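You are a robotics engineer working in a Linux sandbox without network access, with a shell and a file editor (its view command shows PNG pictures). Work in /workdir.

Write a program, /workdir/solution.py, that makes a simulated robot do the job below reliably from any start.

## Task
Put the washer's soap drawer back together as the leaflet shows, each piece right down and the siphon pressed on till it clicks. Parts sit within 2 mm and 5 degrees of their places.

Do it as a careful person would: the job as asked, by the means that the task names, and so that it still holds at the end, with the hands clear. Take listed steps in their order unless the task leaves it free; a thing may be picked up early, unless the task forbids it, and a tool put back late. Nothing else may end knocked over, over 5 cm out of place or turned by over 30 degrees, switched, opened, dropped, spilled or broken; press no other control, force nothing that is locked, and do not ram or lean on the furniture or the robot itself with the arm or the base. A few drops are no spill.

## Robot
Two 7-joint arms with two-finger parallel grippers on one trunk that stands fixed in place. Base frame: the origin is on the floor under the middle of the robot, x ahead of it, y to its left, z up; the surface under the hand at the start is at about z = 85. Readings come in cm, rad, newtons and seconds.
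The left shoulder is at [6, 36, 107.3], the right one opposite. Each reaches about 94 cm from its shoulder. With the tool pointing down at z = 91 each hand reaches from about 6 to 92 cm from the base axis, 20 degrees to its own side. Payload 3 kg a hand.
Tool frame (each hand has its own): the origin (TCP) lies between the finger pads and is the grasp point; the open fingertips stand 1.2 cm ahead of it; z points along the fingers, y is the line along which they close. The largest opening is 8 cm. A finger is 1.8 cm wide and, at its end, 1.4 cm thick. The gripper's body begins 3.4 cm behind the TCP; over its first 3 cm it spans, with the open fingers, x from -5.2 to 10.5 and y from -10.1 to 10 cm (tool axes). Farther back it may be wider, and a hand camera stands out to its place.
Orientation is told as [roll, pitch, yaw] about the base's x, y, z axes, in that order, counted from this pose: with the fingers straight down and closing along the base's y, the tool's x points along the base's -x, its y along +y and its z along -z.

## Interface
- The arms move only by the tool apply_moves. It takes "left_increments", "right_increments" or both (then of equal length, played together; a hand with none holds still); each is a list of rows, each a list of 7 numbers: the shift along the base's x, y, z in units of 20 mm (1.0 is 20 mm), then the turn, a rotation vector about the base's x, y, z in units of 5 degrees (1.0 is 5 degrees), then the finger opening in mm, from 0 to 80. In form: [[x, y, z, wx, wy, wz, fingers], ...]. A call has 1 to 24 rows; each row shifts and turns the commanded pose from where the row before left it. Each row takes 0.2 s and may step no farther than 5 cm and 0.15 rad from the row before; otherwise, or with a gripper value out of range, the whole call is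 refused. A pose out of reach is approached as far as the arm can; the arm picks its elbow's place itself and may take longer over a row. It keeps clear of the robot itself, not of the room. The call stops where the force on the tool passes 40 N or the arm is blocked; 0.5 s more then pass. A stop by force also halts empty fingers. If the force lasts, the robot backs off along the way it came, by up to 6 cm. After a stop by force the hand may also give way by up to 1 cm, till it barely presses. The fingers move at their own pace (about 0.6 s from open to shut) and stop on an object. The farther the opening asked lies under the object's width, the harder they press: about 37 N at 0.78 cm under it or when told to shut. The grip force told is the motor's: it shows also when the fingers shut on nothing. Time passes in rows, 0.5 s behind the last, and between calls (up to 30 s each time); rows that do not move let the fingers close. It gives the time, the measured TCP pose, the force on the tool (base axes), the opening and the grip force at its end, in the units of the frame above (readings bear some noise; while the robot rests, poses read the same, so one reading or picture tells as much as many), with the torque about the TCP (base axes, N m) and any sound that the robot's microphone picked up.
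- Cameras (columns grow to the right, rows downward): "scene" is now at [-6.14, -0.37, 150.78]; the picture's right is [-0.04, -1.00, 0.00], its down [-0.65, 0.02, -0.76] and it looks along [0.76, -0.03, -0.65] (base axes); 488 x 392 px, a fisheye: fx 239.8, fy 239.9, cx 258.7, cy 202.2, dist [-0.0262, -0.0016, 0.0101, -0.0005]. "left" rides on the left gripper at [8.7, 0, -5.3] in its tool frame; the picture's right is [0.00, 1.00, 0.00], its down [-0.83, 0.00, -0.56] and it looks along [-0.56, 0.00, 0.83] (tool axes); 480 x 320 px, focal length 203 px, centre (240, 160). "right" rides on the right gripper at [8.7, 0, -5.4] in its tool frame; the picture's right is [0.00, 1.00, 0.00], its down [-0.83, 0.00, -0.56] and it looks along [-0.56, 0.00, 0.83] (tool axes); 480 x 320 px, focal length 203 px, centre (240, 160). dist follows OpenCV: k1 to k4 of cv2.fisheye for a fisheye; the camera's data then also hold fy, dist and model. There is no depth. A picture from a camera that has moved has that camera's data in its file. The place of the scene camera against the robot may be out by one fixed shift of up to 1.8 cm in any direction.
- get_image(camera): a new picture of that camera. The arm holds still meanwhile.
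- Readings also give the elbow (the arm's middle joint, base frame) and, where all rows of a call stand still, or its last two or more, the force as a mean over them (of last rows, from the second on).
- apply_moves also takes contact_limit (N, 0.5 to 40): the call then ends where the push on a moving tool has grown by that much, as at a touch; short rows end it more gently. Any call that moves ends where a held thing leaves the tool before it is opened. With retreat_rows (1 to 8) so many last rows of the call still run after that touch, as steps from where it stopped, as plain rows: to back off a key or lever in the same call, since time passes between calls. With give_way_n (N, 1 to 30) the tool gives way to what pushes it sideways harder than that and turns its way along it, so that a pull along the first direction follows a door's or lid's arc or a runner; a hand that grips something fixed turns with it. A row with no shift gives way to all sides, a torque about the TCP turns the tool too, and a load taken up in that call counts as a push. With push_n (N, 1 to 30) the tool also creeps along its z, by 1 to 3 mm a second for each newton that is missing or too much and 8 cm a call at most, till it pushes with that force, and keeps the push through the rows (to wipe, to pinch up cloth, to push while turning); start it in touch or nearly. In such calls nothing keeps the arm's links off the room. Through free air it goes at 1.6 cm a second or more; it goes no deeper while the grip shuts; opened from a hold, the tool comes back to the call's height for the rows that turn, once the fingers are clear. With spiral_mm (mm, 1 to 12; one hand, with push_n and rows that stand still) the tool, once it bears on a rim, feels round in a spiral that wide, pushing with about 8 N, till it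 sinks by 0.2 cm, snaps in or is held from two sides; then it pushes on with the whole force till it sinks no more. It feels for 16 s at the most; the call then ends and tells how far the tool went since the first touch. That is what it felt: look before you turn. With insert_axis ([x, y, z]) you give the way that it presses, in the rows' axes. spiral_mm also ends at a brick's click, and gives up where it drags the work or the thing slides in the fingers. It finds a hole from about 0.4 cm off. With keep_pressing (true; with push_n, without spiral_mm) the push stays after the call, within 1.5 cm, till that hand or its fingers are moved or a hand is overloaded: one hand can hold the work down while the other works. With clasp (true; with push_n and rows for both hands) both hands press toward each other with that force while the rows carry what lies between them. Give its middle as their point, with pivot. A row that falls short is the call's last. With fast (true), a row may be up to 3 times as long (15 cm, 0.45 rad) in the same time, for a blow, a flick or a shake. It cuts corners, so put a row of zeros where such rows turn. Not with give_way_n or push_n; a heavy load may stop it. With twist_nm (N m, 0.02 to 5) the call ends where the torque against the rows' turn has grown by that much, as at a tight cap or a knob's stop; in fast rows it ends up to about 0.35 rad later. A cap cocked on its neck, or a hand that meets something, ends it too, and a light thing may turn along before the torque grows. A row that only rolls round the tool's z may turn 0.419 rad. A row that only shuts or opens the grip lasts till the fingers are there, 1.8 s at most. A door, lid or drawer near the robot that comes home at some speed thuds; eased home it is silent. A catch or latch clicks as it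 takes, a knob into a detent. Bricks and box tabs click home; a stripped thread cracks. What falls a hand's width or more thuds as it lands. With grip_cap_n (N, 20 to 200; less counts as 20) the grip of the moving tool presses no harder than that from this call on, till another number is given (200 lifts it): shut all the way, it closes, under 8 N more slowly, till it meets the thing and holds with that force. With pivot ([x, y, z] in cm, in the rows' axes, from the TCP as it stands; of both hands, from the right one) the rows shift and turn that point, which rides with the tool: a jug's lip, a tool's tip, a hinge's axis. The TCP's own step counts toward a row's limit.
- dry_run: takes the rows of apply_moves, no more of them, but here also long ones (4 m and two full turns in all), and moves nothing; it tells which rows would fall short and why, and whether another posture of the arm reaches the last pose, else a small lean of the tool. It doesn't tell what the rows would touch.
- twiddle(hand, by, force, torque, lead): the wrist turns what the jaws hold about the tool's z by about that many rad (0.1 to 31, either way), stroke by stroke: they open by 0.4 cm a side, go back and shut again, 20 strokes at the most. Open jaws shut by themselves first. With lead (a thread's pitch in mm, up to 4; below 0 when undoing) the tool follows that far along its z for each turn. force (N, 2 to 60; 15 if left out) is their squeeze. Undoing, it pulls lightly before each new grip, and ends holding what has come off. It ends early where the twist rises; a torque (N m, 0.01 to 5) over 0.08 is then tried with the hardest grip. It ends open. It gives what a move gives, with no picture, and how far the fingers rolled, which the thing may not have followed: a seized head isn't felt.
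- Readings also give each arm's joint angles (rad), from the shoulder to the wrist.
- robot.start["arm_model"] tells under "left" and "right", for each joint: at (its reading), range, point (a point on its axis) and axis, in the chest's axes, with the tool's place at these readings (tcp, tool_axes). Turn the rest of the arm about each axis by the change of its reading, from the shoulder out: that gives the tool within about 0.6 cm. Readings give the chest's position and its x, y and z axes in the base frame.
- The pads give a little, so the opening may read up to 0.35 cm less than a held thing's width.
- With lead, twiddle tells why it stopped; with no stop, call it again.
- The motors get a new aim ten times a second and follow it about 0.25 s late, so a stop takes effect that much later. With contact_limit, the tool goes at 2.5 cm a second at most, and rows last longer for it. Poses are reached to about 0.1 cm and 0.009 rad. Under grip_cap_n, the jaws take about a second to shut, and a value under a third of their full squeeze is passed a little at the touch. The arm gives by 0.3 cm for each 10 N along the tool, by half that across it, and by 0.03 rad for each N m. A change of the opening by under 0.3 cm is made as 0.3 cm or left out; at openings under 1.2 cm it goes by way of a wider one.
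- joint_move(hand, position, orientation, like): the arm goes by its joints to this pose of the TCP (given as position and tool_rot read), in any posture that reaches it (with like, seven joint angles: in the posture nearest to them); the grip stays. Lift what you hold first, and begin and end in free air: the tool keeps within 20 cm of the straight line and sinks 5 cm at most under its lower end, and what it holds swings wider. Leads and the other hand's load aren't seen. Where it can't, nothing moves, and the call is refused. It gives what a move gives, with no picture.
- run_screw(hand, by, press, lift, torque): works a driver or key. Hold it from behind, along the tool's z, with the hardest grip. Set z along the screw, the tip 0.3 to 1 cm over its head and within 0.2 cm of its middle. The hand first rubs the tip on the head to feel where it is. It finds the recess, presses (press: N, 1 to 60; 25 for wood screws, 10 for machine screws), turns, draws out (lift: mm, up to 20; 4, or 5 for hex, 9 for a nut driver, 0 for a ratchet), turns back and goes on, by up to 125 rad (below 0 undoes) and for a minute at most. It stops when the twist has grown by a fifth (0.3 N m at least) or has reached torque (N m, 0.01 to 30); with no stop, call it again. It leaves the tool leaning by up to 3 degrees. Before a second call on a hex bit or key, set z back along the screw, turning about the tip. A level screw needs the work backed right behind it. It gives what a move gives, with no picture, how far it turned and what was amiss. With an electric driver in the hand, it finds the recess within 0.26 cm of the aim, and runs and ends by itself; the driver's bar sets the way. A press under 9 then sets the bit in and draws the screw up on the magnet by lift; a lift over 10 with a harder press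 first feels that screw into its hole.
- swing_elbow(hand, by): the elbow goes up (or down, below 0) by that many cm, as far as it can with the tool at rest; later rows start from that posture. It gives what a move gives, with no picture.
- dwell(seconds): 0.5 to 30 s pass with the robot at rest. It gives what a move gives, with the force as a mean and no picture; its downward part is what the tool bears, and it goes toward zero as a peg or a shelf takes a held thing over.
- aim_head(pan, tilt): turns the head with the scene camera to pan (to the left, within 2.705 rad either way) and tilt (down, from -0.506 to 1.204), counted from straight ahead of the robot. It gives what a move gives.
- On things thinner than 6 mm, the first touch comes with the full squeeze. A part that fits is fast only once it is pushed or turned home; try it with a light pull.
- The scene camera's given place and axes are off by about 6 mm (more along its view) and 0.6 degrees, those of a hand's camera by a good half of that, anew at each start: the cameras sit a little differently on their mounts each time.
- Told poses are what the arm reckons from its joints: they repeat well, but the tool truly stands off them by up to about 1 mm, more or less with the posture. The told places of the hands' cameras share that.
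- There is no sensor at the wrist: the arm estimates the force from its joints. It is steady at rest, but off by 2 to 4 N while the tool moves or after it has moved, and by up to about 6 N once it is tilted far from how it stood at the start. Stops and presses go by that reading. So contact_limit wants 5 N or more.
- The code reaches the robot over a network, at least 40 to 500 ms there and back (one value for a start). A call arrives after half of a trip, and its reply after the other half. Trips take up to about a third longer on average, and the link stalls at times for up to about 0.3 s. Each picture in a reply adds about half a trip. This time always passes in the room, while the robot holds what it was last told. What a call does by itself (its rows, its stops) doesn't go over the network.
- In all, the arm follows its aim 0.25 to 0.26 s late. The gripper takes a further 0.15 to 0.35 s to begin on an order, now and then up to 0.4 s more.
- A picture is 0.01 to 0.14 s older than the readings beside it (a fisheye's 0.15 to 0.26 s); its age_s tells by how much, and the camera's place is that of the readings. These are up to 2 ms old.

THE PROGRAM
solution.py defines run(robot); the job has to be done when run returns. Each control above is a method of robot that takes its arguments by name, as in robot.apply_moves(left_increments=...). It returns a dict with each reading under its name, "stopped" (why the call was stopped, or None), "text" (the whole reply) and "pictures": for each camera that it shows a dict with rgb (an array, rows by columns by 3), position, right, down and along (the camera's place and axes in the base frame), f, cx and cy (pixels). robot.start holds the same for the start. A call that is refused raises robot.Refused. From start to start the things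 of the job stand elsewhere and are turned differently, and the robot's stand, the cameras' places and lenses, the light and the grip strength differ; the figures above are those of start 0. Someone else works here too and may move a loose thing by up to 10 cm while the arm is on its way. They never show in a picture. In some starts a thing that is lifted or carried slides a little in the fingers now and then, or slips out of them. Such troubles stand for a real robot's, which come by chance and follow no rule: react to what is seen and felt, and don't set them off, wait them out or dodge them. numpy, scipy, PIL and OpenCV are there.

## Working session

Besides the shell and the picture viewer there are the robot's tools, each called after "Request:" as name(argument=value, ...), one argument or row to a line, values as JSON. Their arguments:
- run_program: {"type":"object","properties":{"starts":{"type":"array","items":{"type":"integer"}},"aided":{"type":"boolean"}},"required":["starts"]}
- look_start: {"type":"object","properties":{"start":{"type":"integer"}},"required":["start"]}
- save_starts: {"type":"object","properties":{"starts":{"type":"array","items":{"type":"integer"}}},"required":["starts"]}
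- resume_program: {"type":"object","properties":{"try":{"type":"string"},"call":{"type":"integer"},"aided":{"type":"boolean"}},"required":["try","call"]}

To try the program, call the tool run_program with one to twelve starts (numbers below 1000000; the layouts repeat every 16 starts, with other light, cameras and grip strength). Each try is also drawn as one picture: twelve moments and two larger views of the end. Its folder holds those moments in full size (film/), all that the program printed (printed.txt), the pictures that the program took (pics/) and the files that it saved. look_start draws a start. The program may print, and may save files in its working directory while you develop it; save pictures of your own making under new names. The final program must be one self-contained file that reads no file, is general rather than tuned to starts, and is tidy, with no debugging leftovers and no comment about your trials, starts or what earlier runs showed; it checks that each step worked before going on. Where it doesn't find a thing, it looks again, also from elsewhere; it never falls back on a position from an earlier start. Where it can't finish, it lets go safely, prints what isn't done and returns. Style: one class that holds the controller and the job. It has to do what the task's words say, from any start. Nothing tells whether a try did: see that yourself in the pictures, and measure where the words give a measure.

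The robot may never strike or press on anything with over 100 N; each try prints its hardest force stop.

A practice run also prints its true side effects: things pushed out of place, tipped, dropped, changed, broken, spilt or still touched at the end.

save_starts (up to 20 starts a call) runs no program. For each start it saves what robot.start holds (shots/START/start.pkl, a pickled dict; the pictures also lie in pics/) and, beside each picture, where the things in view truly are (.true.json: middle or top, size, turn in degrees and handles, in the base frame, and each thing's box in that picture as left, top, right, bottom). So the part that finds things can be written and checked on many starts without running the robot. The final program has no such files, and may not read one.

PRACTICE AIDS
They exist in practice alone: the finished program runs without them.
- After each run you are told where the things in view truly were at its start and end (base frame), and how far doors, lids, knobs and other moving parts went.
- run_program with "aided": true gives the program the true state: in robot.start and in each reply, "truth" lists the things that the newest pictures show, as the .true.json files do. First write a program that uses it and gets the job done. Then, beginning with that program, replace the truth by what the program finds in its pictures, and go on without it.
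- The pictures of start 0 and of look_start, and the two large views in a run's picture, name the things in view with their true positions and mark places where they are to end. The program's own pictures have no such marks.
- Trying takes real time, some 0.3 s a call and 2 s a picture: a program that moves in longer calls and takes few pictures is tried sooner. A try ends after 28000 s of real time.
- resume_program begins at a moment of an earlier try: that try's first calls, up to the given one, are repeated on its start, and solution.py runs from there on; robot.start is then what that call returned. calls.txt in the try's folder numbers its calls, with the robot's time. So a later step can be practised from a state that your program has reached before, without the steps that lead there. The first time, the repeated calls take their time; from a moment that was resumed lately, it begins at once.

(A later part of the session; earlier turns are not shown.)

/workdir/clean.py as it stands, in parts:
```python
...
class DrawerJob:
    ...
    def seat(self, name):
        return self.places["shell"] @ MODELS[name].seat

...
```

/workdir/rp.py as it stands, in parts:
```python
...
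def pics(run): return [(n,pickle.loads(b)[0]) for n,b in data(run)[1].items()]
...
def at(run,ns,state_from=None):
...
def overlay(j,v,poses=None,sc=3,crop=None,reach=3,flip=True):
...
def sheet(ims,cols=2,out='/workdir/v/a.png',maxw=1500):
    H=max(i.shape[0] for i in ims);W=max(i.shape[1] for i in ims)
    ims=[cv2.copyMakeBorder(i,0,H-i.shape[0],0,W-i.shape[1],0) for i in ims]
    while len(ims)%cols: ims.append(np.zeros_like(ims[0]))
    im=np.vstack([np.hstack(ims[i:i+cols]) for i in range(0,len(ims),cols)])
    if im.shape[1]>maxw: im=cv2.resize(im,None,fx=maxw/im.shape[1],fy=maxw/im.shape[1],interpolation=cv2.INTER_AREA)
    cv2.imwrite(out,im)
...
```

```bash
cd /workdir && grep -h "fit 2x1\|^ *mat \[" runs/014_start*/dev.txt | sed -e 's/yaw.*| err/err/; s/yaw -90.0 tilt 0//; s/age [0-9]*//; s/  */ /g' | awk 'NR%3!=2' | paste - - | cut -c1-170; python3 - <<'E'
from rp import *
run=(14,8); print(pics(run)[:13])
ns=[n for n,c in pics(run)[:13]]
j,vs=at(run,[ns[0],ns[1],ns[7],ns[4]],state_from=pics(run)[13][0])
ims=[]
for v in vs[:3]:
    ims.append(overlay(j,v,{'mat':j.places['mat']},sc=1.5 if 0 else 2,reach=6))
    m=cv2.resize(np.uint8(v.match['green']*255),None,fx=2,fy=2); m=m if v.camera=='scene' else m[::-1,::-1]
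    ims.append(cv2.cvtColor(np.ascontiguousarray(m),cv2.COLOR_GRAY2BGR))
sheet(ims,2,maxw=1400)
E
```

```text
 #7 fit 2x1 0.71 mat [54.88 -3.89 86.3 ] err [-0.62 0.11 0.1 ] 	 mat [55.57 -4.03 86.24] err [ 0.07 -0.03 0.04] 0.78
 #7 fit 2x1 0.60 mat [64. 7.44 86.3 ] yaw -89.8 tilt 0.0	 mat [65.59 5.9 86.11] err [ 0.09 -0.1 -0.09] 0.79
 #7 fit 2x1 0.55 mat [60.57 2.62 86.3 ] err [0.07 1.62 0.1 ] 	 mat [60.58 0.98 85.99] err [ 0.08 -0.02 -0.21] 0.78
 #7 fit 2x1 0.47 mat [67.64 -4.21 86.3 ] err [ 2.14 -0.21 0.1 ] 	 mat [65.48 -3.92 86.16] err [-0.02 0.08 -0.04] 0.86
 #7 fit 2x1 0.63 mat [70.51 -3.73 86.3 ] err [0.01 0.27 0.1 ] 	 mat [70.54 -4.14 86.32] err [ 0.04 -0.14 0.12] 0.84
 #7 fit 2x1 0.69 mat [64.68 -1.05 86.3 ] err [-0.82 -2.05 0.1 ] 	 mat [65.47 1.2 86.16] err [-0.03 0.2 -0.04] 0.74
 #7 fit 2x1 0.58 mat [65.34 -9.86 86.3 ] err [-0.16 -0.86 0.1 ] 	 mat [65.47 -8.86 86.15] err [-0.03 0.14 -0.05] 0.91
 #7 fit 2x1 0.54 mat [66.62 7.13 86.3 ] err [1.12 1.13 0.1 ] 	 mat [65.49 5.86 86.27] err [-0.01 -0.14 0.07] 0.83
 #7 fit 2x1 0.56 mat [71.59 -5.31 86.3 ] err [ 1.09 -1.31 0.1 ] 	 mat [70.42 -4.05 86.28] err [-0.08 -0.05 0.08] 0.78
 #7 fit 2x1 0.67 mat [71.28 1.16 86.3 ] err [0.78 0.16 0.1 ] 	 mat [70.37 0.99 86.22] err [-0.13 -0.01 0.02] 0.78
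 #7 fit 2x1 0.52 mat [74.02 6.05 86.3 ] err [3.52 0.05 0.1 ] 	 mat [73.78 6.02 86.25] err [3.28 0.02 0.05] 0.15
 #7 fit 2x1 0.49 mat [73.46 1.5 86.3 ] err [2.96 0.5 0.1 ] 	 mat [70.42 1.04 86.31] err [-0.08 0.04 0.11] 0.82
[(7, 'scene'), (12, 'left'), (15, 'left'), (19, 'left'), (22, 'left'), (26, 'left'), (29, 'left'), (34, 'right'), (37, 'right'), (40, 'right'), (43, 'right'), (47, 'right'), (50, 'right')]
```

View /workdir/v/a.png

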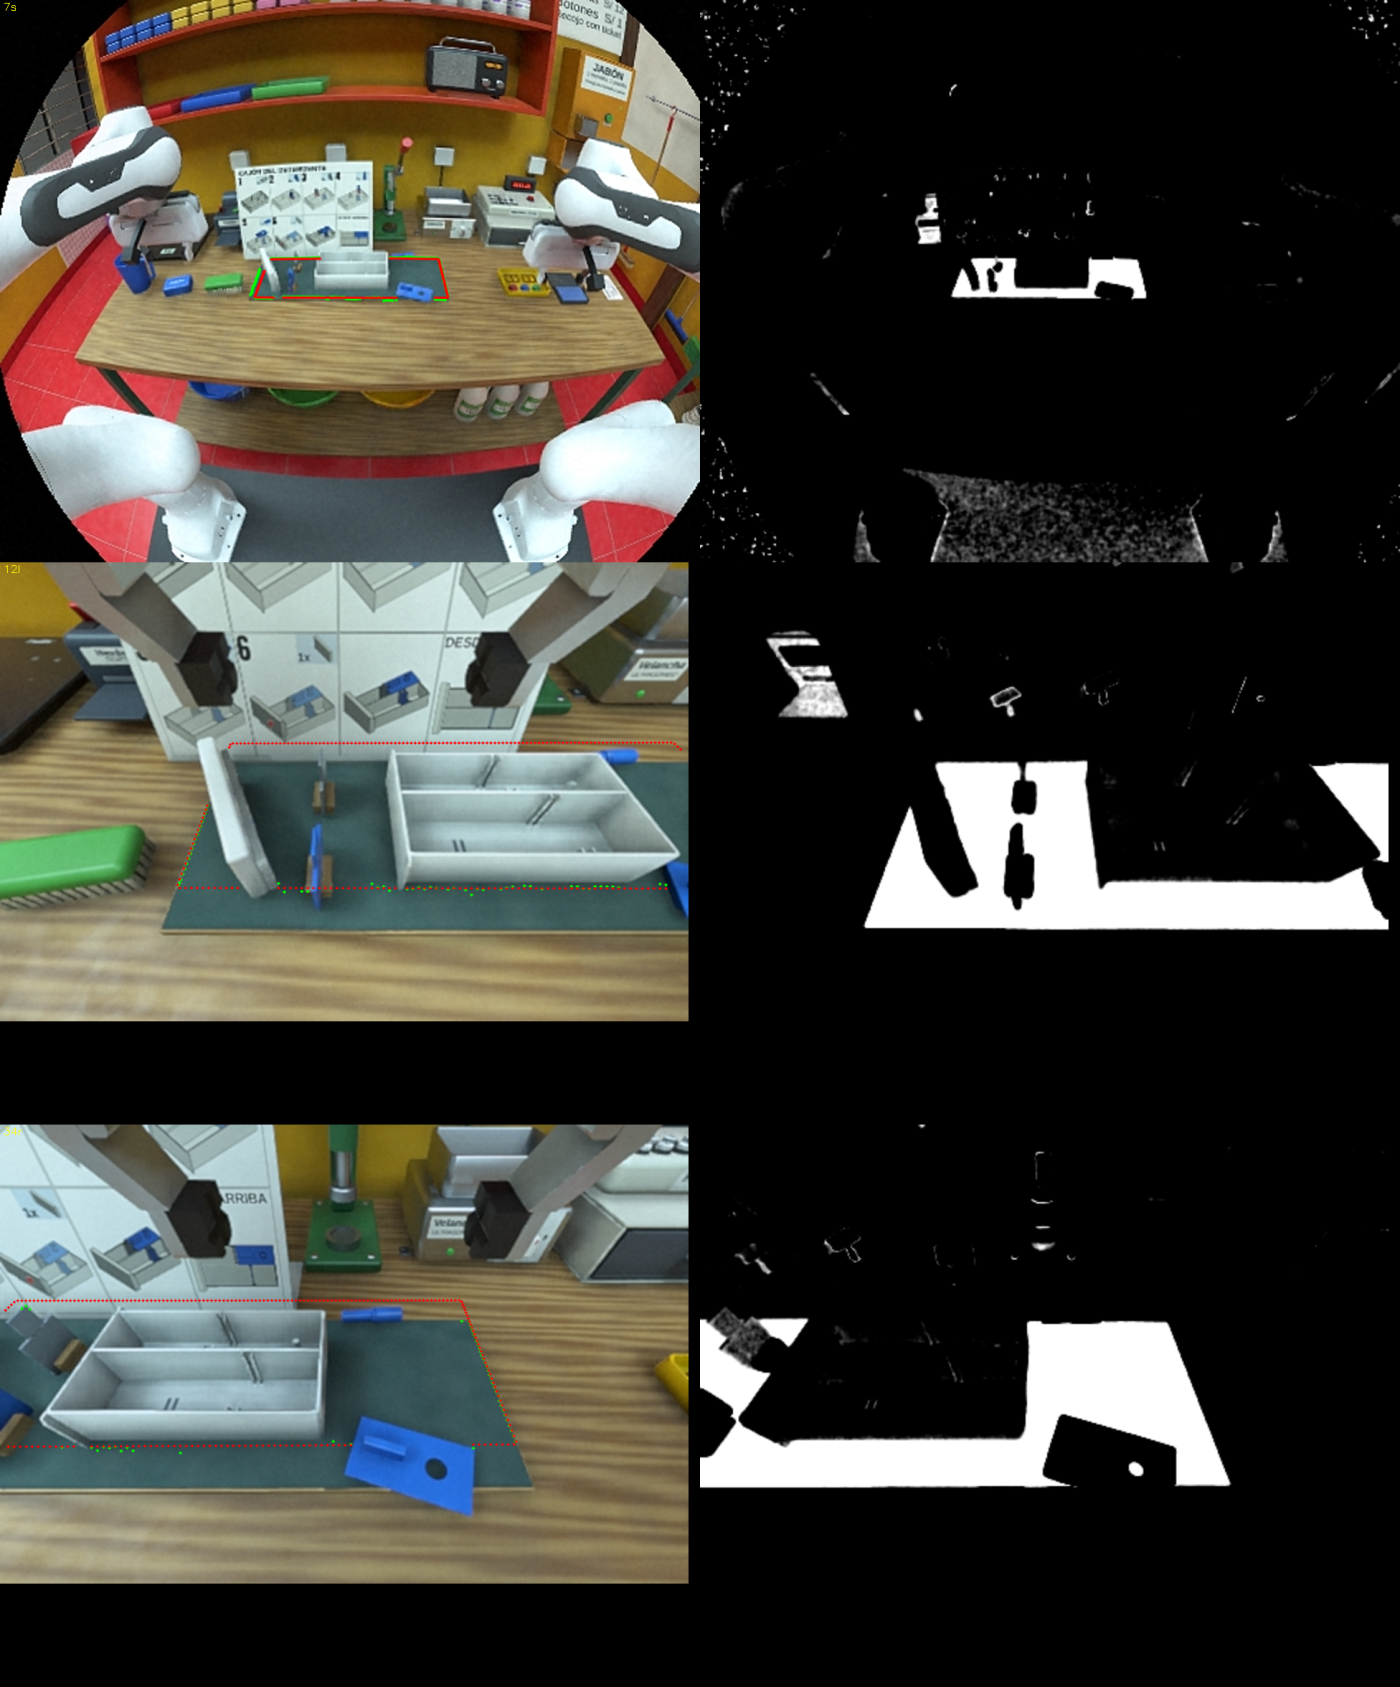

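```bash
cd /workdir && cat > dv.sh <<'E'
#!/bin/bash
# dv.sh RUN START [from] [to]  : compact dev log
f=$(printf "/workdir/runs/%03d_start%d/dev.txt" $1 $2)
awk -v a=${3:-0} -v b=${4:-99999} '{ if (match($0,/#[0-9]+/)) n=substr($0,RSTART+1,RLENGTH-1)+0; if (n>=a && n<=b) print }' $f | sed -E -e 's/stopped in row ([0-9]*) \([a-z]* hand\): the force on the tool changed.*/TOUCH r\1/' -e 's/ age 0//' -e 's/ +/ /g; s/\[ /[/g; s/ \]/]/g' -e '/ fit |hold change|^ shell/s/\[[-0-9. ]*\] yaw/yaw/' -e 's/yaw /y/g; s/tilt /t/g; s/\| err/e/; s/hold change/hold/' | uniq | cut -c1-150
E
./dv.sh 14 10 205 312
```

```text
#208 t=376 INSERT siphon left [68.53 -2.43 92.96 3.87 -14.51 -165.32] 2.5999999999999996 t0
 #220 fit 1x2 0.35 siphon y-75.4 t0.4 e [0.14 -0.08 -0.94] y-133.0 t15
 #220 fit 30x2 0.55 siphon y-75.4 t12.8 e [0.08 -0.09 -0.63] y-133.0 t15
 hold [-0.35 0.07 -0.72] [0.32 14.68 0.02] | siphon y-75.3 t15.0 e [0.12 -0.09 -0.28] y-133.0 t15
 shell y-90.4 t0.1 e [0.21 -0.1 -0.1] y-90.0 t0 0.76
 #223 fit 1x2 0.61 siphon y-75.4 t0.4 e [-0.05 -0.12 -0.36] y-134.0 t0
 #223 fit 1x2 0.65 siphon y-75.4 t1.3 e [-0.06 -0.12 -0.27] y-134.0 t0
 hold [-0.03 -0.02 -0.04] [0.08 0.08 -0.] | siphon y-75.4 t0.4 e [0.04 -0.1 -0.29] y-134.0 t0
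 shell y-90.4 t0.0 e [0.16 -0.07 -0.12] y-90.0 t0 0.71
 #225 left [68.91, -2.34, 94.55] F[-0.9, -0.5, -0.9] gap 1.32 TOUCH r8
Setback: the siphon has not gone home.
#226 t=410 INSERT siphon left [68.92 -2.27 92.25 -0.2 -0.45 -150.4] 2.5999999999999996 t0
 #238 fit 1x2 0.63 siphon y-60.5 t0.3 e [-0.04 -0.18 -0.39] y-119.0 t0
 #238 fit 1x2 0.63 siphon y-60.5 t0.4 e [-0.05 -0.19 -0.42] y-119.0 t0
 hold [-0.02 0.04 -0.01] [-0.08 0.01 -0.01] | siphon y-60.5 t0.2 e [0.06 -0.14 -0.29] y-119.0 t0
 shell y-90.2 t0.1 e [0.22 -0.07 -0.09] y-90.0 t0 0.78
 #240 left [69.03, -2.2, 92.82] F[0.1, 0.3, 0.8] gap 1.32 
 #241 left [69.01, -2.27, 92.26] F[1.0, 0.3, 2.2] gap 1.32 TOUCH r8
 #242 left [69.02, -2.27, 92.25] F[0.5, 1.0, 5.5] gap 1.32 
 #243 left [69.02, -2.28, 92.24] F[-0.6, 1.6, 8.6] gap 1.32 
 #244 left [69.03, -2.29, 92.23] F[-1.3, 2.1, 11.7] gap 1.32 
 #245 left [69.04, -2.28, 92.22] F[-1.6, 1.0, 14.8] gap 1.32 
 #246 left [69.05, -2.27, 92.14] F[-3.8, 1.7, 16.5] gap 1.32 heard: snap
 #250 fit 1x2 0.37 siphon y-90.2 t0.3 e [-0.15 0.01 -0.24] y-118.0 t0
#250 t=444 PICK cover right cost 0.0 open 2.4 w 0.8 [58.52 -15.37 88.38 0.3 -0.67 43.46] in piece [0. 2.2 2.3] [0. 0. -1.]
 #259 fit 1x1 0.87 cover y-136.7 t0.4 e [-0.04 -0.08 -0.] y-136.0 t0
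 #262 right [58.54, -15.38, 89.83] F[1.4, -1.6, 0.2] gap 2.4 
 #263 right [58.55, -15.33, 88.36] F[1.6, -1.7, 0.8] gap 2.4 
#266 t=472 INSERT cover right [68.7 1.73 92.7 0.13 -0.08 89.81] 2.0 t0
 dry: left hand would fall short: row 17 (row 17: the arm would meet the other arm; short by 1.8 cm and 0.035 rad; no clear posture reaches the last p
 dry: left hand would fall short: row 19 (row 19: the arm would meet the other arm; short by 1.5 cm and 0.0 rad; no clear posture reaches the last pos
 dry: left hand would fall short: row 18, 19 (row 18: the arm would meet the other arm; short by 1.7 cm and 0.035 rad; no clear posture reaches the la
 #279 fit 1x2 0.52 cover y-90.6 t0.1 e [-0.01 -0.06 -0.05] y-90.0 t0
 #279 fit 30x2 0.58 cover y-90.5 t2.1 e [-0.01 -0.15 -0.01] y-90.0 t0
 hold [-0.02 0.04 0.01] [0.08 0.06 0.14] | cover y-90.5 t0.1 e [-0.01 -0.05 -0.09] y-90.0 t0
 shell y-89.0 t0.0 e [0.1 -0.05 -0.08] y-89.0 t0 0.78
 #282 fit 1x2 0.52 cover y-89.1 t0.1 e [-0.09 -0.07 -0.05] y-89.0 t0
 #282 fit 30x2 0.55 cover y-89.1 t1.5 e [-0.1 -0.19 0.04] y-89.0 t0
 hold [-0.04 0.03 -0.02] [-0.02 0.08 0.1] | cover y-89.1 t0.1 e [-0.09 -0.05 -0.1] y-89.0 t0
 shell y-88.9 t0.0 e [0.1 -0.03 -0.1] y-89.0 t0 0.78
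 #284 right [69.02, 1.6, 93.39] F[-0.8, -2.2, 3.2] gap 0.72 
 #285 right [69.04, 1.63, 93.34] F[-0.1, -0.9, 2.5] gap 0.72 TOUCH r6
Setback: the cover has not gone home.
#286 t=498 INSERT cover right [68.9 1.57 92.84 0.33 -3.93 91.34] 2.0 t4
 #294 fit 1x2 0.52 cover y-88.8 t3.9 e [-0.05 0.01 -0.11] y-89.0 t4
 #294 fit 30x2 0.54 cover y-88.9 t4.6 e [-0.05 -0.1 -0.02] y-89.0 t4
 hold [0.05 -0.01 0.05] [-0.04 -0.07 -0.09] | cover y-88.8 t3.9 e [-0.04 0.02 -0.13] y-89.0 t4
 shell y-88.8 t0.0 e [0.04 -0.06 -0.08] y-88.0 t0 0.80
 #296 right [68.96, 1.61, 95.08] F[-0.3, -0.7, 0.3] gap 0.72 TOUCH r7
Setback: the cover has not gone home.
#297 t=513 INSERT cover right [68.93 1.59 92.91 0.23 -3.96 91.32] 2.0 t4
 #305 fit 1x2 0.46 cover y-88.8 t3.9 e [-0.01 -0.05 -0.06] y-89.0 t4
 #305 fit 30x2 0.58 cover y-89.0 t5.0 e [-0.02 -0.17 0.02] y-89.0 t4
 hold [-0.02 0.01 -0.02] [-0.29 1.66 0.1] | cover y-89.0 t4.0 e [-0.02 -0.06 -0.1] y-89.0 t4
 shell y-88.8 t0.0 e [0.05 -0.1 -0.08] y-88.0 t0 0.81
 #307 right [68.89, 1.65, 93.49] F[-0.4, -1.9, 0.6] gap 0.72 
 #308 right [69.0, 1.69, 93.13] F[-0.8, -2.0, 2.4] gap 0.72 TOUCH r8
 #312 fit 1x2 0.54 cover y-89.5 t0.7 e [0.1 -0.03 -0.06] y-89.0 t7
#312 t=532 PICK front left cost 1.5 open 8.0 w 7.0 [42.15 28.26 86.75 0.14 -0.33 -19.02] in piece [2. 0.3 3.5] [0. -1. 0.]
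```

```bash
cd /workdir && python3 - <<'E'
from rp import *
run=(14,10); P=pics(run); print([p for p in P if 270<p[0]<320 or p[0]>415])
ims=[]
for ns in ([311,312],[P[-2][0],P[-1][0]]):
    j,vs=at(run,ns)
    for v in vs:
        im=overlay(j,v,{'cover':j.seat('cover')},sc=5,crop=28); ims.append(im)
sheet(ims,2,maxw=1300)
E
```

```text
[(278, 'left'), (279, 'right'), (281, 'left'), (282, 'right'), (293, 'left'), (294, 'right'), (304, 'left'), (305, 'right'), (311, 'left'), (312, 'right'), (318, 'left'), (420, 'left'), (421, 'right'), (426, 'left'), (429, 'left')]
```

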